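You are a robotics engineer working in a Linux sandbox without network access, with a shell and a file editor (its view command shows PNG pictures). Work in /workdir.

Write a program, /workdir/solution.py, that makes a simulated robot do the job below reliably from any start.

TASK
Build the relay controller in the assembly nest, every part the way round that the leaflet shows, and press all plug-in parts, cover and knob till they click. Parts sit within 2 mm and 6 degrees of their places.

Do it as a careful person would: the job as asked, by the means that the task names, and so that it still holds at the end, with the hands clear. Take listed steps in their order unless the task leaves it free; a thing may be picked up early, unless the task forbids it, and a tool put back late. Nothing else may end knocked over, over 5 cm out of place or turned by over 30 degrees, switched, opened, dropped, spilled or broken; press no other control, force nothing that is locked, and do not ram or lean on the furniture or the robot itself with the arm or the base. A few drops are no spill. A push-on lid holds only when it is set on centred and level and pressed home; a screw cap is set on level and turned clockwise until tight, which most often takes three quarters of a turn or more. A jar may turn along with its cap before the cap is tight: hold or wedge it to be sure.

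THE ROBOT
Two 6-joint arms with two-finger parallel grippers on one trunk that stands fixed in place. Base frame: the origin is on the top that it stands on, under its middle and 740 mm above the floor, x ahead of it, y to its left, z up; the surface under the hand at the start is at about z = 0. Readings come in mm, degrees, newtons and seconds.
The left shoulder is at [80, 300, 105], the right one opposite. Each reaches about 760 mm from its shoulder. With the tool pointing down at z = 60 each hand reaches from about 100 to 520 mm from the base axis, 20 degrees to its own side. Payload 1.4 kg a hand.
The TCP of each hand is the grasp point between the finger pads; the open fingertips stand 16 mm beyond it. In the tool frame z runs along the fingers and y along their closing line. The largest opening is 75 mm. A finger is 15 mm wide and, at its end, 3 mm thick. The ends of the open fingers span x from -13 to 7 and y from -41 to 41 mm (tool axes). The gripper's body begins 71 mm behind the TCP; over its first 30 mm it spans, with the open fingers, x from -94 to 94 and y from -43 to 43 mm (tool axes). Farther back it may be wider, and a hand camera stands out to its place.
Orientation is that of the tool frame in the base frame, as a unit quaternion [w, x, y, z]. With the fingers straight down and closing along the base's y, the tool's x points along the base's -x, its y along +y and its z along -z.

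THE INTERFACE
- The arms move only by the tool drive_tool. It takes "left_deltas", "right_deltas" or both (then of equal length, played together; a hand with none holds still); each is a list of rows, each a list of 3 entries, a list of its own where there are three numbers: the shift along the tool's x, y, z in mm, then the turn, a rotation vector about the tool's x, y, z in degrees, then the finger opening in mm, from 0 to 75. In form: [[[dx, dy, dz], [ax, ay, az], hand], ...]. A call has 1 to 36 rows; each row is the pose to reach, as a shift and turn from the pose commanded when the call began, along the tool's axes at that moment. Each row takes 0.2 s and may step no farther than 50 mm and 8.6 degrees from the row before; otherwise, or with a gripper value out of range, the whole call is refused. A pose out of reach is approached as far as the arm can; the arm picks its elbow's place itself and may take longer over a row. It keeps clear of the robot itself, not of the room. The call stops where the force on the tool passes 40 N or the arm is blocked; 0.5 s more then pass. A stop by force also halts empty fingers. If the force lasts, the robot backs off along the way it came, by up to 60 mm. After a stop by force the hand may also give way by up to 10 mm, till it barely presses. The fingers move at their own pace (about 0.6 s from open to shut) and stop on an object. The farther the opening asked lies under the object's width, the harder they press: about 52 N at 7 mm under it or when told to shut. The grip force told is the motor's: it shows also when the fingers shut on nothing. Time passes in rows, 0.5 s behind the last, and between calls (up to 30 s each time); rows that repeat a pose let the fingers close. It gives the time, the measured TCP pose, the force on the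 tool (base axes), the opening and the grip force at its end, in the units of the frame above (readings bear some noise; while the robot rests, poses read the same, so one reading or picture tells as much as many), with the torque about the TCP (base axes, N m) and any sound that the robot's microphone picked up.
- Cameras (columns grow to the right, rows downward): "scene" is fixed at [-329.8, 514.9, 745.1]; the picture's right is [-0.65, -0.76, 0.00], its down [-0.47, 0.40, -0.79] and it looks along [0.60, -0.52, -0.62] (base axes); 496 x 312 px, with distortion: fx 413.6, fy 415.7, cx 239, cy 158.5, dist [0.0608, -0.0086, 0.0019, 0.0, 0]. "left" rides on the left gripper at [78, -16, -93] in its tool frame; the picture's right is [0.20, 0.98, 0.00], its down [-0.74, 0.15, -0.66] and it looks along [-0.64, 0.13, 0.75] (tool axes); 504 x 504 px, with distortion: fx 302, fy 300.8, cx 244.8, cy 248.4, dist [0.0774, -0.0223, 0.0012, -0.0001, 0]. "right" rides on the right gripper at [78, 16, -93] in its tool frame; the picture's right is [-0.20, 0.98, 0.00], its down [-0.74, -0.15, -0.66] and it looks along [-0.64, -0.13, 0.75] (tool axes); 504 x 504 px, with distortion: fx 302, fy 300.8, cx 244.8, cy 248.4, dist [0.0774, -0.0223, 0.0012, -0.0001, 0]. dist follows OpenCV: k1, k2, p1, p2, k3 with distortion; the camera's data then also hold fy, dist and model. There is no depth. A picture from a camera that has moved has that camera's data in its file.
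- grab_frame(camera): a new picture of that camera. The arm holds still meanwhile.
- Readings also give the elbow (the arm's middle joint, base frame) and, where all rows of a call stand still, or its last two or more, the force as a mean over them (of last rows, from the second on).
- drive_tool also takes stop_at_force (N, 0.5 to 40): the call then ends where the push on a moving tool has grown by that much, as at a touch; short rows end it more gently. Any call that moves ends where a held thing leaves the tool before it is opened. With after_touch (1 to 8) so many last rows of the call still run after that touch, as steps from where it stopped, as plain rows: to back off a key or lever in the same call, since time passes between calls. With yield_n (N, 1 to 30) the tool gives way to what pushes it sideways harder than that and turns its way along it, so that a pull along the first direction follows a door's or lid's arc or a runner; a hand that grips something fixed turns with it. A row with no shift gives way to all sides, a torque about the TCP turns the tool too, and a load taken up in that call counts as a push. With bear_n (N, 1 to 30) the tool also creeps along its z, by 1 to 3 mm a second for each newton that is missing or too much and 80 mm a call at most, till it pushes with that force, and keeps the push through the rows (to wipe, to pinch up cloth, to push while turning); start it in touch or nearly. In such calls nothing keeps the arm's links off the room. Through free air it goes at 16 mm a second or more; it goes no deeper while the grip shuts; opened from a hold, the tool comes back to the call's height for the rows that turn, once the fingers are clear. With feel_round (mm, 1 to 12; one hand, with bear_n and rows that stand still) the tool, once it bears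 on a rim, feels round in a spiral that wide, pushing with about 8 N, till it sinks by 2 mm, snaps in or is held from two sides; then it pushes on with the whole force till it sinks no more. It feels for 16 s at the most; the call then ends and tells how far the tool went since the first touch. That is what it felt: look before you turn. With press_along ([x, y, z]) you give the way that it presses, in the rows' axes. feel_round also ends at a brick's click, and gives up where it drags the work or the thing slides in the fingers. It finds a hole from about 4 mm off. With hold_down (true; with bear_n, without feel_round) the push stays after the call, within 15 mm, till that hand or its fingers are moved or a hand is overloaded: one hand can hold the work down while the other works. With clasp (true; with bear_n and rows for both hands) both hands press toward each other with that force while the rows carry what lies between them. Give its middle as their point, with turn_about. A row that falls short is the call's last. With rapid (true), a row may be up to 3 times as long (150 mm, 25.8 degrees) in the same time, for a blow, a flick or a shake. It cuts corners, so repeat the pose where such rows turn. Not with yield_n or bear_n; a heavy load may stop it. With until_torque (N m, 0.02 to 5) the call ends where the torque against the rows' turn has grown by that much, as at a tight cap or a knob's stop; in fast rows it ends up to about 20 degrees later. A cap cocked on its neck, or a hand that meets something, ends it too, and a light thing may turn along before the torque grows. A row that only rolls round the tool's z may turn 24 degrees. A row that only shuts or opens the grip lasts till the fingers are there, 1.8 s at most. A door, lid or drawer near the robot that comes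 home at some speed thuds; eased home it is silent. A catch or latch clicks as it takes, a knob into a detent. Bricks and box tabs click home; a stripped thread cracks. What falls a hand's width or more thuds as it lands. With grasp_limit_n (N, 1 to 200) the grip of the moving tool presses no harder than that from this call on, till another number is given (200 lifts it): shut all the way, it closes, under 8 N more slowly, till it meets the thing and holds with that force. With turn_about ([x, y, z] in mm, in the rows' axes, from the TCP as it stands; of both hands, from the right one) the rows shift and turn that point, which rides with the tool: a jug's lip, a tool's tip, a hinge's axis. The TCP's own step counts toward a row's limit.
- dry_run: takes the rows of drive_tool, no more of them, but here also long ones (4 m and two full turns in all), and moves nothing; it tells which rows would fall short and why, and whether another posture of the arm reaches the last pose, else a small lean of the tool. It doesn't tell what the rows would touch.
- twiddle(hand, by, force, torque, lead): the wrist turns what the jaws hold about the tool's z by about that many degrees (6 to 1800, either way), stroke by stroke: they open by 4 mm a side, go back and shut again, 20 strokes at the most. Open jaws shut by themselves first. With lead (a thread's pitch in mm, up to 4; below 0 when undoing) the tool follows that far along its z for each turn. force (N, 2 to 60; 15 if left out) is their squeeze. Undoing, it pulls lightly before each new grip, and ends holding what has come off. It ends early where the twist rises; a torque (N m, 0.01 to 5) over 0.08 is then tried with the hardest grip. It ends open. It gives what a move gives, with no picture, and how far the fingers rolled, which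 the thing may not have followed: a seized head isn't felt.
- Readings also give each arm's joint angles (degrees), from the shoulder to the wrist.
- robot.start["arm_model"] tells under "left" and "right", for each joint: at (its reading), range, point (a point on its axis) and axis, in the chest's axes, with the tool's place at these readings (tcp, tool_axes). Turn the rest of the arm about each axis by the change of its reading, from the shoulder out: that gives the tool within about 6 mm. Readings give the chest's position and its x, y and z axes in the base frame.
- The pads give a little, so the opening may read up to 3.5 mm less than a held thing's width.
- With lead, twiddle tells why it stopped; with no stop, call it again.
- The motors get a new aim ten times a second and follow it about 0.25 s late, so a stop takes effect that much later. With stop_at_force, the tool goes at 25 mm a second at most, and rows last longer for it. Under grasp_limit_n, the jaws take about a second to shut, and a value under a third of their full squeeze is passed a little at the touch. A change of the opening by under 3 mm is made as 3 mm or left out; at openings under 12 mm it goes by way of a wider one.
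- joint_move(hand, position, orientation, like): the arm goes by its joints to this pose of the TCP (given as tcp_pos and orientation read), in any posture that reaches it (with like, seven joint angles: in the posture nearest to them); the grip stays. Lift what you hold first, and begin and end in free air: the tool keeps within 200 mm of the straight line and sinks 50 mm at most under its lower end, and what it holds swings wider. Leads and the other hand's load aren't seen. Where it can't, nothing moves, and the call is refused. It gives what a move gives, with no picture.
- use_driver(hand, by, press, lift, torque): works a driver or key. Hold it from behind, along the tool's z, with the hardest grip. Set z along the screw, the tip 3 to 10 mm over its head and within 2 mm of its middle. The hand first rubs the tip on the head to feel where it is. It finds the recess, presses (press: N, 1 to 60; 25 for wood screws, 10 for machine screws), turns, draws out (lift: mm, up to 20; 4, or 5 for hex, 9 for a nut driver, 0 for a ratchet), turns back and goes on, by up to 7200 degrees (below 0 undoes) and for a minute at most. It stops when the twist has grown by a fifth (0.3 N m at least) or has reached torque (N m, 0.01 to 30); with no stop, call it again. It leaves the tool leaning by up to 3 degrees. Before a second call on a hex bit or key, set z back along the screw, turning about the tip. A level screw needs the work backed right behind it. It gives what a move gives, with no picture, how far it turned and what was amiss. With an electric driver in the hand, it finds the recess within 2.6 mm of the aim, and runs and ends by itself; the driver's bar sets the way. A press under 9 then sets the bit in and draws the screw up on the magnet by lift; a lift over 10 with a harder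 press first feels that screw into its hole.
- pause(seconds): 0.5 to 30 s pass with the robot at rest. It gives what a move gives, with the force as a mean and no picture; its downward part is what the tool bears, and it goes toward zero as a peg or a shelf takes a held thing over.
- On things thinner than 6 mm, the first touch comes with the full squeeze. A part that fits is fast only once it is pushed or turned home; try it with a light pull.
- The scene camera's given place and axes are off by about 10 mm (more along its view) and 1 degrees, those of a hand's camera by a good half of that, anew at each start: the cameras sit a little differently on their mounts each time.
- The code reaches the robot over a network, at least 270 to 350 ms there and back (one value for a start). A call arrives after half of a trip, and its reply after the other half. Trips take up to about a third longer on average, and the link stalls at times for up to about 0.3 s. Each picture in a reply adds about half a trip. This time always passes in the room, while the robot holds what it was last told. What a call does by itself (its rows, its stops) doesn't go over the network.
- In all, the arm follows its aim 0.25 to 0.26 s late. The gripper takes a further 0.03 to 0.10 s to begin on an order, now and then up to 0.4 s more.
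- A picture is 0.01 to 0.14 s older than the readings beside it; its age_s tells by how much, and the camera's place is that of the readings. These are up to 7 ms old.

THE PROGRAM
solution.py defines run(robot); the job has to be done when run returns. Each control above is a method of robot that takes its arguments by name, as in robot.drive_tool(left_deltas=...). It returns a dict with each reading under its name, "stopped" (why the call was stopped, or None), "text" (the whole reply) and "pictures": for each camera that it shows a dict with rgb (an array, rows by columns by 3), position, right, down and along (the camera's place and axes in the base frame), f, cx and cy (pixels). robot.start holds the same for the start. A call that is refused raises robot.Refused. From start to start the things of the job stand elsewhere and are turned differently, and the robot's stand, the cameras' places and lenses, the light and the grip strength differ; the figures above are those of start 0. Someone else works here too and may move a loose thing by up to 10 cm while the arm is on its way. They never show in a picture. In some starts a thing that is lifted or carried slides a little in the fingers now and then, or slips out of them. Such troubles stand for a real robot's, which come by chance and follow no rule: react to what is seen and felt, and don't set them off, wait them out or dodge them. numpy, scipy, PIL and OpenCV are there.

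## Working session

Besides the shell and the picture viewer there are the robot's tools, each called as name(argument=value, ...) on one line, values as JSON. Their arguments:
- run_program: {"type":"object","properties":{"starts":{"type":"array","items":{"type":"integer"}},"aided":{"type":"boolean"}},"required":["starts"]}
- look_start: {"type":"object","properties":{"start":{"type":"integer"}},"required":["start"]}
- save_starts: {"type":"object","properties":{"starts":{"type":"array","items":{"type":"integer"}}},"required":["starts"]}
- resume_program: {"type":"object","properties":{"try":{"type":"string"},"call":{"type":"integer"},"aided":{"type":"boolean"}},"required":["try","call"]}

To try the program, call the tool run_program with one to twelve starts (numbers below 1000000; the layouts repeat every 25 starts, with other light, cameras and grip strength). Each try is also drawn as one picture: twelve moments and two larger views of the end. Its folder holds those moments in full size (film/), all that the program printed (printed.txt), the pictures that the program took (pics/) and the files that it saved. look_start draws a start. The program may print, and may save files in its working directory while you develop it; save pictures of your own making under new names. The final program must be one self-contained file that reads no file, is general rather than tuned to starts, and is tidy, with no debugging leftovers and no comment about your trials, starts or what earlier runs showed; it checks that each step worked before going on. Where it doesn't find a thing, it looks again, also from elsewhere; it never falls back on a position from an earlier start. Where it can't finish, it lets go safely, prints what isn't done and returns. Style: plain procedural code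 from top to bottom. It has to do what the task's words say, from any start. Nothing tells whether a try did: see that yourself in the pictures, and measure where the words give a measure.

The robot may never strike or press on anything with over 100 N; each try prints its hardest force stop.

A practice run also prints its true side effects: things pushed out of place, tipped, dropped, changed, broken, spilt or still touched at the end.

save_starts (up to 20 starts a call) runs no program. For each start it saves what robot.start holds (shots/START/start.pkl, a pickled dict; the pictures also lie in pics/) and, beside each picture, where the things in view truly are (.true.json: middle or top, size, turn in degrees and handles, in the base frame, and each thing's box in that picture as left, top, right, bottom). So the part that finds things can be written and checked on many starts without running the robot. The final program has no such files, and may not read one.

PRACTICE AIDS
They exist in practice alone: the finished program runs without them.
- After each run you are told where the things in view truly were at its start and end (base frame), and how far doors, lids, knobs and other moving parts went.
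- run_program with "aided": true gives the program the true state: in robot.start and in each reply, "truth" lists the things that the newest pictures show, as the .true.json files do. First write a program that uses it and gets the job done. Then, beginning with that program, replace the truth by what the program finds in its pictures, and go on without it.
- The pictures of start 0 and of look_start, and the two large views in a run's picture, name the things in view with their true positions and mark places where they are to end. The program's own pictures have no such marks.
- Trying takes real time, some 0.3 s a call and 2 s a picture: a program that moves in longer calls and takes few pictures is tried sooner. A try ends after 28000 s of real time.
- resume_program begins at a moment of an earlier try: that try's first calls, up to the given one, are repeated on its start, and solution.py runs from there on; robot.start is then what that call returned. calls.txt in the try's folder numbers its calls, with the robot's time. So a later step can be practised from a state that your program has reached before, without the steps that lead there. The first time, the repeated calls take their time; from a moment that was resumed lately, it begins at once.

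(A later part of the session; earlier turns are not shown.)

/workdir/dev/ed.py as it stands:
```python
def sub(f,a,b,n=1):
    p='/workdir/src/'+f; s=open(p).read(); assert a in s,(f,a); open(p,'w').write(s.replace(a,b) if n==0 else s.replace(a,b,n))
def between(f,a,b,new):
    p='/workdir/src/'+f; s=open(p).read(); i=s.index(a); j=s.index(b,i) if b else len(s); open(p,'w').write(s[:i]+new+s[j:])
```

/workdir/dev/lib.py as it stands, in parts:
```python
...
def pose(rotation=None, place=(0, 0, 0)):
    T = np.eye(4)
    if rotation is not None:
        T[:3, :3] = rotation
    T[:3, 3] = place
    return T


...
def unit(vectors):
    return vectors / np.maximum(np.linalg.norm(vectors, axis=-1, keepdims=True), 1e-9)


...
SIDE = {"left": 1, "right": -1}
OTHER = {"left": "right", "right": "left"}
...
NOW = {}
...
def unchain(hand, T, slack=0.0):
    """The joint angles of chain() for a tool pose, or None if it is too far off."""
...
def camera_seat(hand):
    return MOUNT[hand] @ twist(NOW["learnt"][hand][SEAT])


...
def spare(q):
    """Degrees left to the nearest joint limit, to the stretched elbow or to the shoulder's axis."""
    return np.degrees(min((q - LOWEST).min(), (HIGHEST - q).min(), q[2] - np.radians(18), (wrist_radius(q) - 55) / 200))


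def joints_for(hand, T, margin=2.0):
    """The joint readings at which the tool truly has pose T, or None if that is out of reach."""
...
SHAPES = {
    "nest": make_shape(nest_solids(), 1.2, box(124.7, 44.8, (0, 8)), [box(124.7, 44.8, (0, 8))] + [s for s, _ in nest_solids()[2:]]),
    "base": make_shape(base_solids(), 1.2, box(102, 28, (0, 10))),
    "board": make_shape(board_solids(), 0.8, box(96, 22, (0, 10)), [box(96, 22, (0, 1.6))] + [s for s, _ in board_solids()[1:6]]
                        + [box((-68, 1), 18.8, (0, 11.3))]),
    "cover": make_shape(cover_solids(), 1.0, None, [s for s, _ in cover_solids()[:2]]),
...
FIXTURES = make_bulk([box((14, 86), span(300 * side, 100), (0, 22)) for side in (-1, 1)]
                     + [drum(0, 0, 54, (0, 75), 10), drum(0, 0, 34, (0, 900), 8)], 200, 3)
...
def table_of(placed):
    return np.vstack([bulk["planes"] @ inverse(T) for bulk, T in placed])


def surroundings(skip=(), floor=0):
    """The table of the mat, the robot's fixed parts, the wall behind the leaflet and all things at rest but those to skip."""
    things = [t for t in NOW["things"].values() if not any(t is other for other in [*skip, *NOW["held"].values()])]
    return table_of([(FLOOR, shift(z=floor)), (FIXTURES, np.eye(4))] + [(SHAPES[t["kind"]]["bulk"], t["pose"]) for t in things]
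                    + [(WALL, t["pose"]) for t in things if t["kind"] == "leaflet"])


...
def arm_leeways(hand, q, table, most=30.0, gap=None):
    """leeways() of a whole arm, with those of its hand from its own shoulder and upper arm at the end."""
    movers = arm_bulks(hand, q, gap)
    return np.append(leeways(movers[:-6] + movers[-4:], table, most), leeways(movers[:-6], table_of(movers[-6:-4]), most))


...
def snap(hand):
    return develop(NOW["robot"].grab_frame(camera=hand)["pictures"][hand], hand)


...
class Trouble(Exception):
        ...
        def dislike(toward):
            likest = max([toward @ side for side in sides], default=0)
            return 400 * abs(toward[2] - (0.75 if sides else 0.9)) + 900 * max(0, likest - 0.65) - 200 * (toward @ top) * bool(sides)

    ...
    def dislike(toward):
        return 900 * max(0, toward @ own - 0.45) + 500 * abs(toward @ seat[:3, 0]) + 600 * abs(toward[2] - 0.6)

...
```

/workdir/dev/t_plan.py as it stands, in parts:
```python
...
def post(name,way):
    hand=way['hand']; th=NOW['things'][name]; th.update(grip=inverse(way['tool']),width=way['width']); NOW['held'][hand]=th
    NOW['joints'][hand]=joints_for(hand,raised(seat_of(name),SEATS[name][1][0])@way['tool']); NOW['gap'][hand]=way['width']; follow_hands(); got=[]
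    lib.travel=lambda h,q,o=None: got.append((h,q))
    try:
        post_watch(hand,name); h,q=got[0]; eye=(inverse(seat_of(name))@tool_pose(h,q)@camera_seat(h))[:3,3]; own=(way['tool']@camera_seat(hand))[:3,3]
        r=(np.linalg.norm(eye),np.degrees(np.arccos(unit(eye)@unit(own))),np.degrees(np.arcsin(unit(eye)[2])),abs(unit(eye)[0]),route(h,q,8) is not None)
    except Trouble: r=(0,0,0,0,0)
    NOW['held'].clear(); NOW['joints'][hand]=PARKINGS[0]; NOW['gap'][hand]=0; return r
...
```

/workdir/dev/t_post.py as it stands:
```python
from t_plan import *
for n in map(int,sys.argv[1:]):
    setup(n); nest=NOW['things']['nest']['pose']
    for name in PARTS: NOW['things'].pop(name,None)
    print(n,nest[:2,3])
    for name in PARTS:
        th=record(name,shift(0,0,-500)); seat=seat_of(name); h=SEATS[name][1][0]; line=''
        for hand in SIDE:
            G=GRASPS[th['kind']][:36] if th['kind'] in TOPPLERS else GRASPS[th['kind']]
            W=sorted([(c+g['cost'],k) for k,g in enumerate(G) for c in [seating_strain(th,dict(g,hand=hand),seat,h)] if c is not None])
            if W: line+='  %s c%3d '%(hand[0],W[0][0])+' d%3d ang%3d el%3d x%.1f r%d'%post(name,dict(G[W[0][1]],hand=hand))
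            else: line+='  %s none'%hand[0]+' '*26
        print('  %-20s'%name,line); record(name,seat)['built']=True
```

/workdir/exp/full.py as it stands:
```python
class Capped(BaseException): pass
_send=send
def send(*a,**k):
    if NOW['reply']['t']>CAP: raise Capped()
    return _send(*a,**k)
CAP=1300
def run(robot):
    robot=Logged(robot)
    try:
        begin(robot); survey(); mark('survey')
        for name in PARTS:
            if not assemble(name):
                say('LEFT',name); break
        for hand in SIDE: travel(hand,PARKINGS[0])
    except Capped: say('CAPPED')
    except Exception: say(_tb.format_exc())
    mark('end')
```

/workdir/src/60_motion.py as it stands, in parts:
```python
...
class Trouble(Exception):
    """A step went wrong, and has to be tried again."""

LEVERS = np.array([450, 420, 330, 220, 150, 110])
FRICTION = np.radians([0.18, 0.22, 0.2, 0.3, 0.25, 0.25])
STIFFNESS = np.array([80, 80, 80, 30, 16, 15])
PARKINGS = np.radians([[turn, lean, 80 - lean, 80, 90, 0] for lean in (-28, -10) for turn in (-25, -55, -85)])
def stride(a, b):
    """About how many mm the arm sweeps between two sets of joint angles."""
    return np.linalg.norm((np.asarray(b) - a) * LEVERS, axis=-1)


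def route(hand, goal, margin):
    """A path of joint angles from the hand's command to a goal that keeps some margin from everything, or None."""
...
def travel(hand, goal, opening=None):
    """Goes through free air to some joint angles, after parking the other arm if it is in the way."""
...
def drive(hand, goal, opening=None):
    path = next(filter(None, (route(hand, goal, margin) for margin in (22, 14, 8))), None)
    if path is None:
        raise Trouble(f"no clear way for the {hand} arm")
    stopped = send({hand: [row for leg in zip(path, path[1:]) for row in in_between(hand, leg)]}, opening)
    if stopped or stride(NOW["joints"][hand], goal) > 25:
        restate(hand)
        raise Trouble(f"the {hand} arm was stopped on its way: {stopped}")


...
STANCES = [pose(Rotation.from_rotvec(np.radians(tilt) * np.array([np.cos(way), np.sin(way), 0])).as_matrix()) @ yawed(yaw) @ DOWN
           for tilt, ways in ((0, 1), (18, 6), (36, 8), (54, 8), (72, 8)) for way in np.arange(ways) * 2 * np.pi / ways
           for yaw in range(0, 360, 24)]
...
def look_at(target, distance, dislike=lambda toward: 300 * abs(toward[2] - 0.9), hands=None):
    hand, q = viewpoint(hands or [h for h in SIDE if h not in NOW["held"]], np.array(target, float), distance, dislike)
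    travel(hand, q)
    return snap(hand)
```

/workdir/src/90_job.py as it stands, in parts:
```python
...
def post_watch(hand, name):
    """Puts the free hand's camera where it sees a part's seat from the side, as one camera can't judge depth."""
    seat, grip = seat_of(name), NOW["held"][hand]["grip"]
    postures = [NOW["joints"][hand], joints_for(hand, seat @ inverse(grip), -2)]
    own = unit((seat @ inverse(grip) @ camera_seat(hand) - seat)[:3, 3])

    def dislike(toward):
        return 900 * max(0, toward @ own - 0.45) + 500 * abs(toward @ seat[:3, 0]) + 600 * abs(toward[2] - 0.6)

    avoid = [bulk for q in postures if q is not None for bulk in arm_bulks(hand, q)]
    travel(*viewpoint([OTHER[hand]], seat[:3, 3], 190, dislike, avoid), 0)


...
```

```bash
cd /workdir/dev; python - <<'E'
from ed import *
between('60_motion.py','def viewpoint(','def look_at(','''AIMS = unit(np.array([(0, -0.4, 1), (-0.42, -0.35, 1), (0.42, -0.35, 1), (-0.5, 0.05, 1), (0.5, 0.05, 1)]))


def viewpoint(hands, target, distance, dislike, avoid=()):
    """The hand and its joint angles for a clear view of a point in the free part of the picture.

    dislike gives a cost, in mm of travel, for the direction from the point to the camera.
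    avoid are more (bulk, pose) to keep clear of and to look past.
    """
    options = []
    for hand, aim, stance in itertools.product(hands, AIMS, STANCES):
        camera = stance @ camera_seat(hand)
        toward = -camera[:3, :3] @ aim
        if toward[2] > 0.35:
            cost = dislike(toward) + 200 * abs(aim[0])
            options += [(cost + 600 * abs(far - 1), hand, stance, target + toward * distance * far - camera[:3, 3])
                        for far in (0.85, 1, 1.2, 1.5, 1.9)]
    table = np.vstack([surroundings(), table_of([(FIXTURES, np.eye(4)), *avoid])])
    tall = [(SHAPES[t["kind"]]["bulk"], t["pose"]) for t in NOW["things"].values() if SHAPES[t["kind"]]["corners"][-1, 2] > 36]
    blockers = table_of([(FIXTURES, np.eye(4)), *avoid] + [(bulk, P) for bulk, P in tall if np.linalg.norm((P @ bulk["middle"])[:3] - target) > 80])
    best = (np.inf, None, None)
    for cost, hand, stance, place in sorted(options, key=lambda option: option[0]):
        if cost > best[0] - 60:
            break
        T = pose(stance[:3, :3], place)
        q = unchain(hand, T) if place[2] > 35 else None
        if q is None or spare(q) < 3 or cost + 0.4 * stride(q, NOW["joints"][hand]) > best[0]:
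            continue
        eye = (T @ camera_seat(hand))[:, 3]
        sight = np.linspace(np.append(target + 50 * unit(eye[:3] - target), 1), eye, 30)
        q = joints_for(hand, T, 4) if (blockers @ sight.T).max(1).min() > 5 else None
        if q is not None and arm_leeways(hand, q, table).min() > 22:
            best = (cost + 0.4 * stride(q, NOW["joints"][hand]), hand, q)
    if best[1] is None:
        raise Trouble("no place to look from")
    return best[1:]


''')
E
cd ..; ./build.sh exp/full.py; cd dev; time python t_post.py 0 2 9
```

```text
0 [300. -70.]
  base                   l c 27  d228 ang 83 el 26 x0.4 r1  r c 16  d285 ang 85 el 23 x0.6 r1
  board                  l c 10  d228 ang 66 el 46 x0.4 r0  r c  4  d227 ang 67 el 32 x0.2 r1
  yellow relay           l c  4  d227 ang 63 el 32 x0.2 r1  r c  0  d227 ang 63 el 32 x0.2 r1
  teal relay             l c  5  d227 ang 67 el 32 x0.2 r1  r c 21  d227 ang 77 el 38 x0.3 r1
  second yellow relay    l c  5  d228 ang 67 el 32 x0.2 r1  r c 21  d227 ang 77 el 38 x0.3 r1
  fuse                   l c 19  d228 ang 79 el 39 x0.6 r1  r c 34  d227 ang 67 el 44 x0.0 r1
  display                l c 11  d189 ang 80 el 36 x0.1 r1  r c  0  d227 ang 65 el 32 x0.2 r1
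  cover                  l c 11  d228 ang 84 el 34 x0.5 r0  r c  5  d285 ang 82 el 23 x0.6 r1
  knob                   l c 11  d190 ang100 el 37 x0.7 r1  r c  0  d228 ang 78 el 36 x0.6 r1
  orange plug            l c 21  d190 ang 74 el 49 x0.4 r1  r c 10  d227 ang 60 el 30 x0.3 r1
  green plug             l c 15  d189 ang 76 el 36 x0.1 r1  r c  5  d189 ang 72 el 36 x0.1 r1
2 [374.92 162.92]
  base                   l c 16  d285 ang 43 el 23 x0.5 r1  r none                          
  board                  l c  4  d285 ang 91 el 23 x0.7 r1  r c 33  d190 ang 62 el 49 x0.1 r1
  yellow relay           l c  0  d284 ang 46 el 41 x0.1 r1  r none                          
  teal relay             l c 12  d284 ang 81 el 21 x0.9 r1  r c 21  d190 ang 68 el 23 x0.1 r1
  second yellow relay    l c  7  d284 ang 78 el 34 x0.7 r1  r c 21  d190 ang 68 el 23 x0.1 r1
  fuse                   l c 20  d228 ang 89 el 31 x0.8 r1  r c 34  d190 ang 62 el 49 x0.1 r1
  display                l c  0  d227 ang 85 el 32 x0.7 r1  r c 11  d190 ang 65 el 39 x0.1 r1
  cover                  l c  2  d  0 ang  0 el  0 x0.0 r0  r c 23  d228 ang 68 el 39 x0.1 r1
  knob                   l c  0  d228 ang 88 el 36 x0.8 r1  r c 11  d190 ang 65 el 39 x0.1 r1
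  orange plug            l c  0  d228 ang 85 el 34 x0.7 r1  r c 15  d190 ang 61 el 39 x0.1 r1
  green plug             l c  1  d284 ang 46 el 41 x0.1 r1  r none                          
9 [ 403.08 -191.08]
  base                   l none                            r c 16  d360 ang 36 el 38 x0.4 r1
  board                  l none                            r c  4  d227 ang 48 el 26 x0.4 r1
  yellow relay           l c 16  d228 ang 66 el 39 x0.1 r1  r c  0  d190 ang 22 el 37 x0.7 r1
  teal relay             l c 35  d228 ang 65 el 39 x0.1 r1  r c  0  d190 ang 22 el 37 x0.7 r1
  second yellow relay    l none                            r c  0  d190 ang 22 el 37 x0.7 r1
  fuse                   l none                            r c 15  d190 ang 21 el 37 x0.7 r1
  display                l none                            r c  0  d284 ang 47 el 41 x0.1 r1
  cover                  l c 51  d190 ang 70 el 23 x0.1 r1  r c  6  d360 ang 38 el 38 x0.4 r1
  knob                   l none                            r c  4  d284 ang 90 el 34 x0.7 r1
  orange plug            l none                            r c  5  d285 ang 10 el 45 x0.6 r1
  green plug             l c 15  d228 ang 61 el 39 x0.1 r1  r c  0  d228 ang 85 el 34 x0.7 r1
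real	0m27.488s
user	0m27.536s
sys	0m0.118s
```

```bash
cd /workdir/dev; python - <<'E'
from ed import *
between('60_motion.py','def viewpoint(',None,'''def viewpoints(hands, target, distance, dislike, avoid=()):
    """Some hands with joint angles, the best first, for a clear view of a point in the free part of the picture.

    dislike gives a cost, in mm of travel, for the direction from the point to the camera.
    avoid are more (bulk, pose) to keep clear of and to look past.
    """
    options, found = [], []
    for hand, aim, stance in itertools.product(hands, AIMS, STANCES):
        camera = stance @ camera_seat(hand)
        toward = -camera[:3, :3] @ aim
        if toward[2] > 0.35:
            cost = dislike(toward) + 200 * abs(aim[0])
            options += [(cost + 600 * abs(far - 1), hand, stance, target + toward * distance * far - camera[:3, 3])
                        for far in (0.85, 1, 1.2, 1.5, 1.9)]
    tall = [(SHAPES[t["kind"]]["bulk"], t["pose"]) for t in NOW["things"].values() if SHAPES[t["kind"]]["corners"][-1, 2] > 36]
    table = np.vstack([surroundings(), table_of([(FIXTURES, np.eye(4)), *avoid])])
    blockers = table_of([(bulk, T) for bulk, T in [(FIXTURES, np.eye(4)), *avoid, *tall]
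                         if bulk["padding"] or np.linalg.norm((T @ bulk["middle"])[:3] - target) > 90])
    for cost, hand, stance, place in sorted(options, key=lambda option: option[0]):
        T = pose(stance[:3, :3], place)
        q = joints_for(hand, T, 4) if place[2] > 35 else None
        if q is not None:
            eye = (T @ camera_seat(hand))[:, 3]
            sight = np.linspace(np.append(target + 50 * unit(eye[:3] - target), 1), eye, 30)
            if (blockers @ sight.T).max(1).min() > 5 and arm_leeways(hand, q, table).min() > 22:
                found.append((cost + 0.45 * stride(q, NOW["joints"][hand]), hand, q))
        if len(found) == 40 or found and cost > min(option[0] for option in found):
            break
    return [option[1:] for option in sorted(found, key=lambda option: option[0])]


def go_to_one(postures, opening=None):
    """Goes to the first of some (hand, joint angles) that there is a way to; gives that hand, or None."""
    for hand, q in postures[:1] + postures[1::4][:3]:
        try:
            travel(hand, q, opening)
            return hand
        except NoWay:
            continue
    return None


def look_at(target, distance, dislike=lambda toward: 300 * abs(toward[2] - 0.9)):
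    hand = go_to_one(viewpoints([hand for hand in SIDE if hand not in NOW["held"]], np.array(target, float), distance, dislike))
    if hand is None:
        raise Trouble("there is no place to look from")
    return snap(hand)
''')
sub('60_motion.py','''

LEVERS =''','''

class NoWay(Trouble):
    """An arm can't get there without touching something."""


LEVERS =''')
sub('60_motion.py','raise Trouble(f"no clear way for the {hand} arm")','raise NoWay(f"there is no clear way for the {hand} arm")')
sub('90_job.py','''        return 900 * max(0, toward @ own - 0.45) + 500 * abs(toward @ seat[:3, 0]) + 600 * abs(toward[2] - 0.6)
''','''        return 500 / np.linalg.norm(np.cross(toward, own)) + 300 * abs(toward @ seat[:3, 0]) + 400 * abs(toward[2] - 0.55)
''')
sub('90_job.py','''    travel(*viewpoint([OTHER[hand]], seat[:3, 3], 190, dislike, avoid), 0)''','''    go_to_one(viewpoints([OTHER[hand]], seat[:3, 3], 190, dislike, avoid), 0)''')
s=open('t_plan.py').read()
s=s.replace("lib.travel=lambda h,q,o=None: got.append((h,q))","""def trav(h,q,o=None):
        if not any(route(h,q,m) is not None for m in (22,14,8)): raise NoWay()
        got.append((h,q))
    lib.travel=trav""").replace("route(h,q,8) is not None)","1)").replace("except Trouble: r=","except IndexError: r=")
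open('t_plan.py','w').write(s)
E
cd ..; ./build.sh exp/full.py; cd dev; time python t_post.py 0 2 9
```

```text
0 [300. -70.]
  base                   l c 27  d228 ang 83 el 26 x0.4 r1  r c 16  d228 ang 91 el 28 x0.8 r1
  board                  l c 10  d285 ang 84 el 37 x0.7 r1  r c  4  d227 ang 67 el 32 x0.2 r1
  yellow relay           l c  4  d227 ang 63 el 32 x0.2 r1  r c  0  d227 ang 63 el 32 x0.2 r1
  teal relay             l c  5  d228 ang 79 el 45 x0.7 r1  r c 21  d227 ang 83 el 30 x0.3 r1
  second yellow relay    l c  5  d228 ang 67 el 32 x0.2 r1  r c 21  d227 ang 83 el 30 x0.3 r1
  fuse                   l c 19  d228 ang 79 el 39 x0.6 r1  r c 34  d227 ang 88 el 30 x0.3 r1
  display                l c 11  d189 ang 80 el 36 x0.1 r1  r c  0  d227 ang 65 el 32 x0.2 r1
  cover                  l c 11  d285 ang 95 el 37 x0.7 r1  r c  5  d285 ang 76 el 36 x0.6 r1
  knob                   l c 11  d190 ang100 el 37 x0.7 r1  r c  0  d228 ang 78 el 36 x0.6 r1
  orange plug            l c 21  d190 ang 94 el 37 x0.7 r1  r c 10  d227 ang 60 el 30 x0.3 r1
  green plug             l c 15  d189 ang 76 el 36 x0.1 r1  r c  5  d189 ang 72 el 36 x0.1 r1
2 [374.92 162.92]
  base                   l c 16  d228 ang 37 el 23 x0.7 r1  r none                          
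  board                  l c  4  d285 ang 86 el 31 x0.8 r1  r c 33  d190 ang 69 el 23 x0.1 r1
  yellow relay           l c  0  d284 ang 46 el 41 x0.1 r1  r none                          
  teal relay             l c 12  d284 ang 81 el 21 x0.9 r1  r c 21  d190 ang 68 el 23 x0.1 r1
  second yellow relay    l c  7  d285 ang 82 el 31 x0.8 r1  r c 21  d190 ang 68 el 23 x0.1 r1
  fuse                   l c 20  d228 ang 89 el 31 x0.8 r1  r c 34  d190 ang 68 el 23 x0.1 r1
  display                l c  0  d227 ang 85 el 32 x0.7 r1  r c 11  d190 ang 65 el 39 x0.1 r1
  cover                  l c  2  d285 ang 97 el 23 x0.8 r1  r c 23  d228 ang 66 el 23 x0.1 r1
  knob                   l c  0  d189 ang 98 el 21 x0.9 r1  r c 11  d190 ang 65 el 39 x0.1 r1
  orange plug            l c  0  d227 ang 82 el 32 x0.7 r1  r c 15  d190 ang 61 el 39 x0.1 r1
  green plug             l c  1  d284 ang 46 el 41 x0.1 r1  r none                          
9 [ 403.08 -191.08]
  base                   l none                            r c 16  d228 ang 33 el 23 x0.8 r1
  board                  l none                            r c  4  d227 ang 48 el 26 x0.4 r1
  yellow relay           l c 16  d189 ang 82 el 32 x0.3 r1  r c  0  d228 ang 37 el 23 x0.8 r1
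  teal relay             l c 35  d190 ang 55 el 49 x0.1 r1  r c  0  d228 ang 37 el 23 x0.8 r1
  second yellow relay    l none                            r c  0  d228 ang 45 el 24 x0.5 r1
  fuse                   l none                            r c 15  d228 ang 36 el 23 x0.8 r1
  display                l none                            r c  0  d284 ang 47 el 41 x0.1 r1
  cover                  l c 51  d190 ang 70 el 23 x0.1 r1  r c  6  d228 ang 30 el 23 x0.8 r1
  knob                   l none                            r c  4  d227 ang 91 el 21 x0.9 r1
  orange plug            l none                            r c  5  d284 ang 42 el 22 x0.8 r1
  green plug             l c 15  d189 ang 77 el 32 x0.3 r1  r c  0  d228 ang 85 el 34 x0.7 r1
real	0m53.249s
user	0m53.349s
sys	0m0.068s
```

run_program(starts=[101,111,122,102,115,120])

```text
start 101: the program ran to its end; ended at 1301 s after 832 calls; force stops 0; side effects: none; picture: runs/020_start101/film.png
truly, at the start (base frame, mm): dark grey housing base middle [185.0, 88.0, 7.0], turned 103.0 degrees; blue main board middle [415.0, 311.0, 13.0], turned -67.0 degrees; yellow plug-in relay middle [436.0, 4.0, 7.0], turned 46.0 degrees; teal plug-in relay middle [407.0, -114.0, 7.0], turned 126.0 degrees; yellow plug-in relay middle [173.0, -144.0, 7.0], turned 173.0 degrees; red fuse carrier middle [317.0, -268.0, 5.0], turned -72.0 degrees; green terminal plug middle [242.0, -269.0, 7.0], turned 77.0 degrees; orange terminal plug middle [491.0, -123.0, 7.0], turned 33.0 degrees; small display board middle [469.0, -204.0, 18.0], turned -98.0 degrees; pale grey housing cover middle [207.0, 366.0, 20.0], turned -95.0 degrees; black knob middle [400.0, 55.0, 8.0], turned -98.0 degrees; foam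 kit tray middle [300.0, -140.0, 7.0], turned -90.0 degrees; controller leaflet middle [618.0, 150.0, 133.0], turned -89.0 degrees; finished goods bin middle [635.0, -370.0, 30.0], turned -90.0 degrees
truly, at the end (base frame, mm): dark grey housing base middle [305.0, 135.0, 15.0], turned -90.0 degrees; blue main board middle [304.0, 131.0, 27.0], turned -90.0 degrees; green terminal plug middle [242.0, -269.0, 7.0], turned 77.0 degrees; orange terminal plug middle [491.0, -123.0, 7.0], turned 33.0 degrees; pale grey housing cover middle [305.0, 130.0, 37.0], turned -90.0 degrees; black knob middle [292.0, 83.0, 64.0], turned 167.0 degrees; foam kit tray middle [300.0, -140.0, 7.0], turned -90.0 degrees; controller leaflet middle [618.0, 150.0, 133.0], turned -89.0 degrees

start 111: the program ran to its end; ended at 987 s after 550 calls; force stops 0; side effects: none; picture: runs/020_start111/film.png
truly, at the start (base frame, mm): dark grey housing base middle [166.0, 37.0, 7.0], turned -114.0 degrees; blue main board middle [288.0, 227.0, 13.0], turned -85.0 degrees; yellow plug-in relay middle [532.0, -452.0, 7.0], turned 25.0 degrees; teal plug-in relay middle [432.0, -484.0, 7.0], turned -96.0 degrees; yellow plug-in relay middle [398.0, -368.0, 7.0], turned -12.0 degrees; red fuse carrier middle [201.0, -197.0, 5.0], turned 126.0 degrees; green terminal plug middle [220.0, -122.0, 7.0], turned -43.0 degrees; orange terminal plug middle [98.0, -115.0, 7.0], turned -68.0 degrees; small display board middle [423.0, -269.0, 18.0], turned -145.0 degrees; pale grey housing cover middle [456.0, 218.0, 20.0], turned -92.0 degrees; black knob middle [417.0, -45.0, 8.0], turned -46.0 degrees; foam kit tray middle [300.0, -340.0, 7.0], turned -90.0 degrees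; controller leaflet middle [609.0, -29.0, 133.0], turned -91.0 degrees; finished goods bin middle [635.0, -570.0, 30.0], turned -90.0 degrees
truly, at the end (base frame, mm): dark grey housing base middle [305.0, -66.0, 15.0], turned -90.0 degrees; blue main board middle [305.0, -71.0, 27.0], turned -90.0 degrees; green terminal plug middle [304.0, 17.0, 38.0], turned -90.0 degrees; orange terminal plug middle [305.0, -159.0, 38.0], turned -89.0 degrees; pale grey housing cover middle [305.0, -70.0, 37.0], turned -90.0 degrees; black knob middle [293.0, -119.0, 64.0], turned 123.0 degrees; foam kit tray middle [300.0, -340.0, 7.0], turned -90.0 degrees

start 122: the program ran to its end; ended at 1000 s after 602 calls; force stops 0; side effects: rc orange is still touched; picture: runs/020_start122/film.png
truly, at the start (base frame, mm): dark grey housing base middle [149.0, 143.0, 7.0], turned 170.0 degrees; blue main board middle [350.0, 210.0, 13.0], turned -90.0 degrees; yellow plug-in relay middle [512.0, -471.0, 7.0], turned -48.0 degrees; teal plug-in relay middle [458.0, -30.0, 7.0], turned 63.0 degrees; yellow plug-in relay middle [418.0, -112.0, 7.0], turned 76.0 degrees; red fuse carrier middle [378.0, -51.0, 5.0], turned -38.0 degrees; green terminal plug middle [399.0, 6.0, 7.0], turned -2.0 degrees; orange terminal plug middle [388.0, -496.0, 7.0], turned 7.0 degrees; small display board middle [417.0, -394.0, 18.0], turned -166.0 degrees; pale grey housing cover middle [495.0, 267.0, 20.0], turned -131.0 degrees; black knob middle [216.0, -142.0, 8.0], turned 37.0 degrees; foam kit tray middle [300.0, -340.0, 7.0], turned -90.0 degrees; controller leaflet middle [602.0, -113.0, 133.0], turned -88.0 degrees; finished goods bin middle [635.0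, -570.0, 30.0], turned -90.0 degrees
truly, at the end (base frame, mm): orange terminal plug middle [216.0, 371.0, 179.0], turned 25.0 degrees; pale grey housing cover middle [305.0, -70.0, 37.0], turned -90.0 degrees; black knob middle [294.0, -119.0, 64.0], turned -147.0 degrees; foam kit tray middle [300.0, -340.0, 7.0], turned -90.0 degrees

start 102: the program ran to its end; ended at 281 s after 146 calls; force stops 0; side effects: rc relay is still touched; picture: runs/020_start102/film.png
truly, at the start (base frame, mm): dark grey housing base middle [335.0, 432.0, 7.0], turned -48.0 degrees; blue main board middle [533.0, 203.0, 13.0], turned -131.0 degrees; yellow plug-in relay middle [289.0, -78.0, 7.0], turned 79.0 degrees; teal plug-in relay middle [382.0, 147.0, 15.0], turned 154.0 degrees; yellow plug-in relay middle [327.0, 182.0, 13.0], turned 135.0 degrees; red fuse carrier middle [94.0, -117.0, 5.0], turned 123.0 degrees; green terminal plug middle [355.0, -36.0, 7.0], turned 73.0 degrees; orange terminal plug middle [229.0, -256.0, 7.0], turned -93.0 degrees; small display board middle [344.0, -206.0, 18.0], turned -69.0 degrees; pale grey housing cover middle [775.0, 286.0, 20.0], turned 28.0 degrees; black knob middle [300.0, -170.0, 8.0], turned -177.0 degrees; finished goods bin middle [258.0, -428.0, 30.0], turned -135.0 degrees; foam kit tray middle [184.0, -28.0, 7.0], turned -135.0 degrees; controller leaflet middle [589.0, -45.0, 133.0], turned -135.0 degrees
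truly, at the end (base frame, mm): dark grey housing base middle [381.0, 162.0, 15.0], turned -135.0 degrees; blue main board middle [378.0, 160.0, 27.0], turned -135.0 degrees; yellow plug-in relay middle [289.0, -78.0, 7.0], turned 79.0 degrees; teal plug-in relay middle [317.0, 292.0, 7.0], turned -106.0 degrees; yellow plug-in relay middle [222.0, -373.0, 183.0], turned -31.0 degrees; red fuse carrier middle [94.0, -117.0, 5.0], turned 123.0 degrees; green terminal plug middle [355.0, -36.0, 7.0], turned 73.0 degrees; small display board middle [344.0, -206.0, 18.0], turned -69.0 degrees; pale grey housing cover middle [775.0, 286.0, 20.0], turned 28.0 degrees; black knob middle [300.0, -170.0, 8.0], turned -177.0 degrees; finished goods bin middle [258.0, -428.0, 30.0], turned -135.0 degrees; foam kit tray middle [184.0, -28.0, 7.0], turned -135.0 degrees

start 115: the program ran to its end; ended at 1303 s after 757 calls; force stops 1, the hardest at 40 N; side effects: none; picture: runs/020_start115/film.png
truly, at the start (base frame, mm): dark grey housing base middle [268.0, 382.0, 7.0], turned -134.0 degrees; blue main board middle [128.0, 129.0, 13.0], turned 57.0 degrees; yellow plug-in relay middle [544.0, -253.0, 7.0], turned -7.0 degrees; teal plug-in relay middle [425.0, 23.0, 7.0], turned 14.0 degrees; yellow plug-in relay middle [446.0, -192.0, 7.0], turned -16.0 degrees; red fuse carrier middle [416.0, -60.0, 5.0], turned -43.0 degrees; green terminal plug middle [145.0, -239.0, 7.0], turned -100.0 degrees; orange terminal plug middle [159.0, -22.0, 7.0], turned 28.0 degrees; small display board middle [278.0, -406.0, 18.0], turned -27.0 degrees; pale grey housing cover middle [456.0, 355.0, 20.0], turned -105.0 degrees; black knob middle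 [414.0, -289.0, 8.0], turned 127.0 degrees; foam kit tray middle [300.0, -240.0, 7.0], turned -90.0 degrees; finished goods bin middle [635.0, -470.0, 30.0], turned -90.0 degrees; controller leaflet middle [591.0, 18.0, 133.0], turned -92.0 degrees
truly, at the end (base frame, mm): dark grey housing base middle [305.0, 34.0, 15.0], turned -90.0 degrees; blue main board middle [305.0, 30.0, 27.0], turned -90.0 degrees; green terminal plug middle [175.0, -191.0, 7.0], turned -93.0 degrees; orange terminal plug middle [305.0, -58.0, 38.0], turned -91.0 degrees; pale grey housing cover middle [305.0, 30.0, 37.0], turned -90.0 degrees; black knob middle [293.0, -18.0, 64.0], turned -75.0 degrees; foam kit tray middle [300.0, -240.0, 7.0], turned -90.0 degrees; controller leaflet middle [591.0, 18.0, 133.0], turned -92.0 degrees

start 120: the program ran to its end; ended at 1301 s after 770 calls; force stops 1, the hardest at 43 N; side effects: none; picture: runs/020_start120/film.png
truly, at the start (base frame, mm): dark grey housing base middle [178.0, 241.0, 7.0], turned -79.0 degrees; blue main board middle [338.0, 288.0, 13.0], turned -90.0 degrees; yellow plug-in relay middle [572.0, -299.0, 7.0], turned -69.0 degrees; teal plug-in relay middle [456.0, 63.0, 7.0], turned 58.0 degrees; yellow plug-in relay middle [94.0, -82.0, 7.0], turned 5.0 degrees; red fuse carrier middle [92.0, -146.0, 5.0], turned 103.0 degrees; green terminal plug middle [437.0, -168.0, 7.0], turned 133.0 degrees; orange terminal plug middle [150.0, -243.0, 7.0], turned 85.0 degrees; small display board middle [152.0, 17.0, 18.0], turned 69.0 degrees; pale grey housing cover middle [455.0, 220.0, 20.0], turned 89.0 degrees; black knob middle [343.0, -111.0, 8.0], turned 95.0 degrees;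 foam kit tray middle [300.0, -240.0, 7.0], turned -90.0 degrees; finished goods bin middle [635.0, -470.0, 30.0], turned -90.0 degrees; controller leaflet middle [608.0, 17.0, 133.0], turned -89.0 degrees
truly, at the end (base frame, mm): dark grey housing base middle [305.0, 34.0, 15.0], turned -90.0 degrees; blue main board middle [305.0, 30.0, 27.0], turned -90.0 degrees; green terminal plug middle [305.0, 118.0, 38.0], turned -91.0 degrees; orange terminal plug middle [305.0, -58.0, 38.0], turned -90.0 degrees; pale grey housing cover middle [305.0, 30.0, 37.0], turned -90.0 degrees; black knob middle [293.0, -18.0, 64.0], turned 149.0 degrees; controller leaflet middle [608.0, 17.0, 133.0], turned -89.0 degrees; foam kit tray middle [300.0, -240.0, 7.0], turned -90.0 degrees
```

```bash
cd /workdir; cat > dev/brief.sh <<'E'
#!/bin/bash
# brief.sh run [start] : key lines of the logs
for d in /workdir/runs/$(printf %03d $1)_start${2:-*}; do echo "== $d"; python3 - $d <<'P'
import sys,re
out=[];pecks=0;pushes=0
for l in open(sys.argv[1]+'/dbg.txt'):
    l=re.sub(r' +',' ',l.strip()); w=l.split(' ',2)
    if len(w)<3 or not w[0].isdigit(): out.append('\n'+l[:150]); continue
    t=w[2]
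    if t.startswith('## lined'): pecks+=1
    elif t.startswith('push 22') or t.startswith('push 8'): pushes+=1
    elif t.startswith('## built'): out.append('=> %s @%s/%ss pecks %d pushes %d\n'%(t[9:].split(' real')[0],w[0],w[1],pecks,pushes)); pecks=pushes=0
    elif t.startswith('move'): out.append('[%s %s]'%(w[0],'drag' if '(' in t and t.split('(')[0].rstrip().endswith(('[]','None')) else 'move '+' '.join(t.split('(')[0].split()[1:])))
    elif re.match('TROUBLE|stopped|LEFT|CAPPED|REFUSED|Traceback',t): out.append('{%s %s}'%(w[0],t.split(';')[0].replace('TROUBLE ','')[:90]))
    elif t.startswith('heard'): out.append(t[6:])
    elif 'blank' in t: out.append('blank')
print(' '+' '.join(out),'(pecks %d)'%pecks if pecks else '')
P
done
E
dev/brief.sh 20
```

```text
== /workdir/runs/020_start101
 {36 stopped: stopped in row 6 (left hand): the held thing left the tool} {38 the left arm was stopped on its way: stopped in row 6 (left hand): the held thing left the} {39 the base slipped out of the fingers} => base @75/136s pecks 1 pushes 1
 => board @104/190s pecks 1 pushes 1
 snap => yellow relay @152/278s pecks 1 pushes 1
 snap => teal relay @235/413s pecks 2 pushes 5
 snap => second yellow relay @399/653s pecks 7 pushes 11
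 snap => fuse @576/881s pecks 9 pushes 10
 {613 stopped: stopped in row 3 (right hand): the arm was blocked} {625 the right arm can't reach that far} [627 move display] {661 stopped: stopped in row 3 (right hand): the arm was blocked} {674 stopped: stopped in row 3 (right hand): the arm was blocked} snap => display @699/1092s pecks 4 pushes 6
 snap => cover @774/1199s pecks 3 pushes 2
 [779 move knob] snap => knob @832/1300s pecks 1 pushes 1
 {832 CAPPED} 
== /workdir/runs/020_start102
 [26 move yellow relay] [43 move teal relay] => base @87/162s pecks 1 pushes 1
 => board @122/229s pecks 1 pushes 1
 {138 the left arm can't reach that far} [140 move yellow relay None False] {140 the yellow relay can't be moved} [142 move yellow relay None False] {142 the yellow relay can't be moved} [144 move yellow relay None False] {144 the yellow relay can't be moved} {144 LEFT yellow relay} 
== /workdir/runs/020_start111
 => base @50/90s pecks 1 pushes 1
 => board @83/146s pecks 1 pushes 1
 snap => yellow relay @164/264s pecks 4 pushes 3
 snap => teal relay @247/391s pecks 4 pushes 4
 snap => second yellow relay @288/465s pecks 1 pushes 1
 [312 move fuse] snap => fuse @345/584s pecks 1 pushes 1
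 snap => display @374/642s pecks 1 pushes 1
 snap => cover @403/698s pecks 1 pushes 1
 snap => knob @432/756s pecks 1 pushes 1
 [437 move orange plug] snap => orange plug @492/879s pecks 1 pushes 1
 snap => green plug @547/978s pecks 2 pushes 1
 
== /workdir/runs/020_start115
 [24 move base] [39 move base] {41 the base isn't where it was} [45 drag] => base @85/164s pecks 1 pushes 1
 => board @190/307s pecks 6 pushes 5
 {232 stopped: stopped in row 3 (left hand): the force on the tool passed its limit at 40 N (the} snap => yellow relay @271/441s pecks 4 pushes 3
 snap => teal relay @315/520s pecks 1 pushes 1
 [320 move second yellow relay] snap => second yellow relay @374/634s pecks 1 pushes 1
 snap => fuse @421/711s pecks 1 pushes 1
 [427 move display] snap => display @470/814s pecks 1 pushes 1
 snap => cover @505/868s pecks 1 pushes 1
 snap => knob @536/933s pecks 1 pushes 1
 [561 move orange plug] snap => orange plug @678/1152s pecks 6 pushes 4
 [683 drag] [693 move green plug] {710 the fingers missed the green plug} [714 move green plug] {730 the fingers missed the green plug} [735 move green plug] {751 the fingers missed the green plug} [755 move green plug] {757 CAPPED} 
== /workdir/runs/020_start120
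 [27 move knob] [47 move base] => base @89/167s pecks 1 pushes 1
 => board @138/239s pecks 2 pushes 2
 [143 move yellow relay] {200 stopped: stopped in row 3 (right hand): the arm was blocked} snap => yellow relay @214/382s pecks 2 pushes 2
 snap => teal relay @258/464s pecks 1 pushes 1
 blank snap => second yellow relay @308/549s pecks 1 pushes 1
 [314 move fuse] {374 stopped: stopped in row 3 (right hand): the force on the tool passed its limit at 43 N (th} {389 stopped: stopped in row 1 (right hand): the arm was blocked} snap => fuse @403/698s pecks 3 pushes 3
 [409 move display] snap => display @460/802s pecks 1 pushes 1
 snap => cover @565/941s pecks 5 pushes 4
 snap => knob @594/995s pecks 1 pushes 1
 [599 drag] {601 REFUSED joint_move it found no way there} {601 it found no way there} [607 drag] {673 stopped: stopped in row 3 (left hand): the arm was blocked} {711 stopped: stopped in row 3 (left hand): the arm was blocked} snap => orange plug @729/1220s pecks 5 pushes 4
 snap => green plug @769/1301s pecks 1 pushes 1
 {769 CAPPED} 
== /workdir/runs/020_start122
 => base @58/106s pecks 1 pushes 1
 => board @127/199s pecks 3 pushes 3
 snap => yellow relay @168/285s pecks 1 pushes 1
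 snap => teal relay @223/383s pecks 2 pushes 2
 snap => second yellow relay @265/464s pecks 1 pushes 1
 snap => fuse @313/547s pecks 1 pushes 1
 snap => display @342/602s pecks 1 pushes 1
 [345 move cover] snap => cover @390/690s pecks 1 pushes 1
 snap => knob @421/754s pecks 1 pushes 1
 {472 stopped: stopped in row 3 (left hand): the arm was blocked} {490 stopped: stopped in row 3 (left hand): the arm was blocked (hand on something outside)} {502 stopped: stopped in row 3 (left hand): the arm was blocked (hand on something outside)} {528 stopped: stopped in row 3 (left hand): the arm was blocked (hand on something outside)} {554 stopped: stopped in row 3 (left hand): the arm was blocked (hand on something outside)} {560 stopped: stopped in row 3 (left hand): the arm was blocked (hand on something outside)} {574 stopped: stopped in row 3 (left hand): the arm was blocked} {588 stopped: stopped in row 3 (left hand): the arm was blocked (hand on something outside)} {593 the orange plug doesn't go in} [595 move orange plug None False] {595 the orange plug can't be moved} [597 move orange plug None False] {597 the orange plug can't be moved} [599 move orange plug None False] {599 the orange plug can't be moved} {599 LEFT orange plug} (pecks 10)
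```

View /workdir/runs/020_start111/film.png

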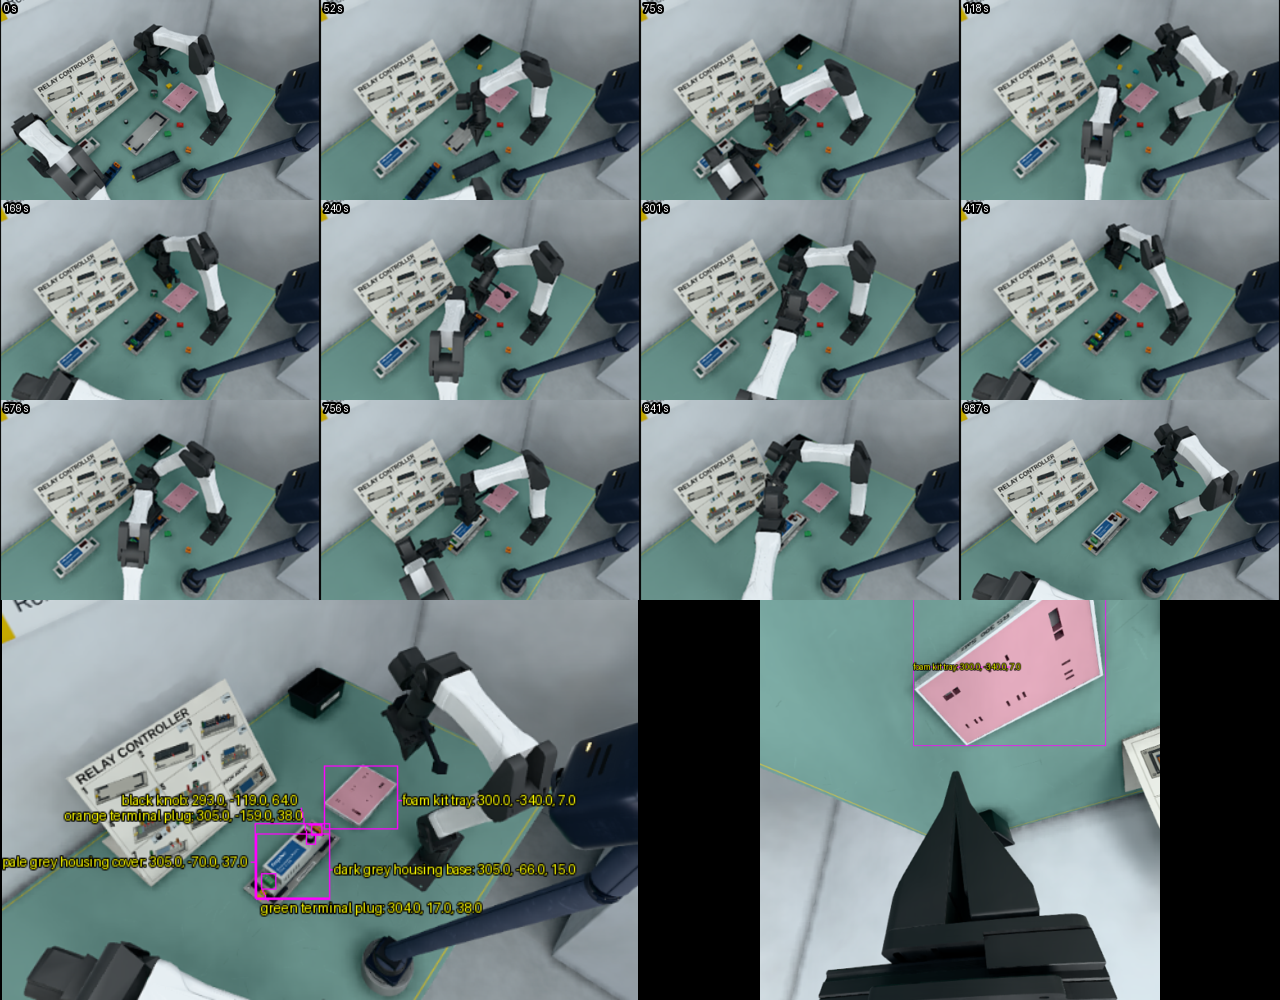

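```bash
cd /workdir; cp -r src src_r20; cat > dev/w.sh <<'E'
#!/bin/bash
# w.sh run start from to [pattern]
awk -v a=$3 -v b=$4 '$1>=a && $1<=b' /workdir/runs/$(printf %03d $1)_start$2/dbg.txt | grep -E "${5:-watch|push|stopped|heard|TROUBLE|lined}" | sed 's/  */ /g; s/real.*//; s/; the commanded.*//; s/np.float64//g; s/\[ /[/g' | cut -c1-150
E
chmod +x dev/w.sh; dev/w.sh 20 101 255 400
```

```text
 269 487 watch [(0.84), (0.77)] fix [-1.03 -0.55 1.47] misfit [0.4 -2. 20.8 0.8 1.4 -0.4]
 272 490 watch [(0.84), (0.75)] fix [-0.99 -0.7 0.73] misfit [-0.8 0.9 14.8 -0. 1. 0.5]
 278 497 ## lined second yellow relay 
 281 499 watch [(0.85), (0.72)] fix [-0.78 -0.91 0.53] misfit [0.8 1.6 5.1 0.4 0.6 -0.3]
 282 503 push 22 [1.1, -0.8, 25.8]
 283 504 push 28 [0.3, -1.5, 30.5]
 284 506 push 32 [1.9, -1.7, 35.1]
 287 507 watch [(0.85), (0.69)] fix [-0.16 -0.47 0.1 ] misfit [0.8 0.9 4.9 0.5 0.8 -1. ]
 290 510 watch [(0.84), (0.7)] fix [-0.01 -0.27 0.1 ] misfit [0.2 0.2 7.2 0.2 1.2 -0.9]
 291 512 ## lined second yellow relay 
 294 514 watch [(0.84), (0.63)] fix [-0.12 -0.01 0.45] misfit [0.3 0.3 4.8 0.9 -0.1 0.4]
 295 518 push 22 [0.7, -0.1, 24.7]
 296 519 push 28 [1.8, -0.8, 31.6]
 297 520 push 32 [2.3, -1.9, 33.1]
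 300 522 watch [(0.83), (0.67)] fix [-0.31 -0.53 0.15] misfit [0.3 0.5 4.9 1.3 -0.3 0.2]
 303 525 watch [(0.84), (0.55)] fix [0.49 -0.54 -0.5 ] misfit [0. -0.5 8.1 0.1 -0. -0.1]
 304 527 ## lined second yellow relay 
 307 529 watch [(0.85), (0.63)] fix [-0.2 -0.4 0.16] misfit [0.7 0.7 4.8 0.5 -0.2 0. ]
 308 533 push 22 [0.4, -1.6, 26.2]
 309 534 push 28 [0.2, -0.3, 30.4]
 310 536 push 32 [0.4, -0.5, 32.7]
 313 537 watch [(0.84), (0.65)] fix [-0.33 -0.91 -0.05] misfit [0.5 0.7 4.9 0.6 -0.1 0.3]
 316 540 watch [(0.85), (0.62)] fix [0.24 0. -0.26] misfit [0.1 -0.4 7.6 -0.1 -0. 0.3]
 317 543 ## lined second yellow relay 
 320 544 watch [(0.85), (0.69)] fix [-0.6 -0.4 0.16] misfit [-1.3 -1.3 4.8 0.4 0. 0.1]
 321 548 push 22 [0.5, -1.6, 26.7]
 322 549 push 28 [1.0, -2.0, 31.9]
 323 551 push 32 [1.5, -1.9, 35.0]
 326 552 watch [(0.85), (0.75)] fix [-0.53 -0.3 -0.21] misfit [-1.5 -1.4 4.7 0.8 0.3 0. ]
 327 556 push 22 [0.9, -1.3, 25.8]
 328 558 push 28 [0.9, -2.1, 30.7]
 329 559 push 32 [2.1, -2.2, 34.6]
 332 561 watch [(0.85), (0.69)] fix [-0.52 -0.33 -0.08] misfit [-1.5 -1.4 4.9 0.8 0.2 -0. ]
 335 563 watch [(0.85), (0.68)] fix [-0.35 -0.85 0.23] misfit [-1.8 -1.2 7.8 0.8 0.2 0.3]
 338 568 ## lined second yellow relay 
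 341 570 watch [(0.85), (0.7)] fix [0.25 -0.81 0.09] misfit [0.1 1.5 5. 0.4 -0.2 -0.2]
 342 574 push 22 [1.2, -0.2, 25.8]
 343 575 push 28 [1.0, -2.2, 31.3]
 344 576 push 32 [2.3, -0.7, 33.7]
 347 578 watch [(0.85), (0.74)] fix [-0.64 -0.09 -0.34] misfit [0. 1.4 4.9 0.7 -0.1 -0.7]
 350 581 watch [(0.84), (0.58)] fix [-0.47 0.15 0.05] misfit [-1.1 0.1 7.6 0.6 0.2 -0.4]
 352 584 ## lined second yellow relay 
 355 586 watch [(0.85), (0.64)] fix [-0.29 -0.6 -0.42] misfit [-0.6 -2.5 4.6 -0.1 0.2 -0. ]
 356 590 push 22 [0.9, -1.3, 25.4]
 357 591 push 28 [1.5, -1.9, 30.6]
 358 592 push 32 [0.9, -1.6, 33.7]
 361 594 watch [(0.84), (0.66)] fix [-0.04 -0.29 0.06] misfit [-0.7 -2.6 4.7 0.3 0. -0.1]
 362 598 push 22 [-1.0, -0.1, 24.6]
 363 599 push 28 [1.5, -1.3, 31.7]
 364 601 push 32 [2.0, -0.8, 34.3]
 367 602 watch [(0.84), (0.67)] fix [-0.39 -0.46 0.09] misfit [-0.9 -2.6 4.8 0.1 0. 0.1]
 370 605 watch [(0.84), (0.54)] fix [-0.55 -0.18 0.53] misfit [-1.6 -4.2 7.3 -0.3 0. 0.3]
 374 611 ## lined second yellow relay 
 377 612 watch [(0.86), (0.73)] fix [-0.2 -0.51 0.1 ] misfit [1.1 -0.7 4.1 0.6 0.3 -0. ]
 378 616 push 22 [0.8, -1.2, 23.2]
 379 618 push 28 [2.3, -2.7, 28.8]
 380 619 push 32 [1.3, -2.1, 32.6]
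 383 621 watch [(0.85), (0.73)] fix [-0.55 -0.22 0.42] misfit [1.1 -0.6 1.5 1.1 0.5 -0.1]
 384 624 push 22 [-1.1, -0.1, 23.7]
 385 626 push 28 [1.0, -2.7, 29.1]
 386 627 push 32 [1.2, -2.6, 31.1]
 389 629 watch [(0.84), (0.74)] fix [-0.54 -0.43 0.16] misfit [1.2 -0.6 1.2 1.2 0.9 -0.1]
 397 650 heard snap
 397 650 push 22 [0.6, 0.2, 22.6]
```

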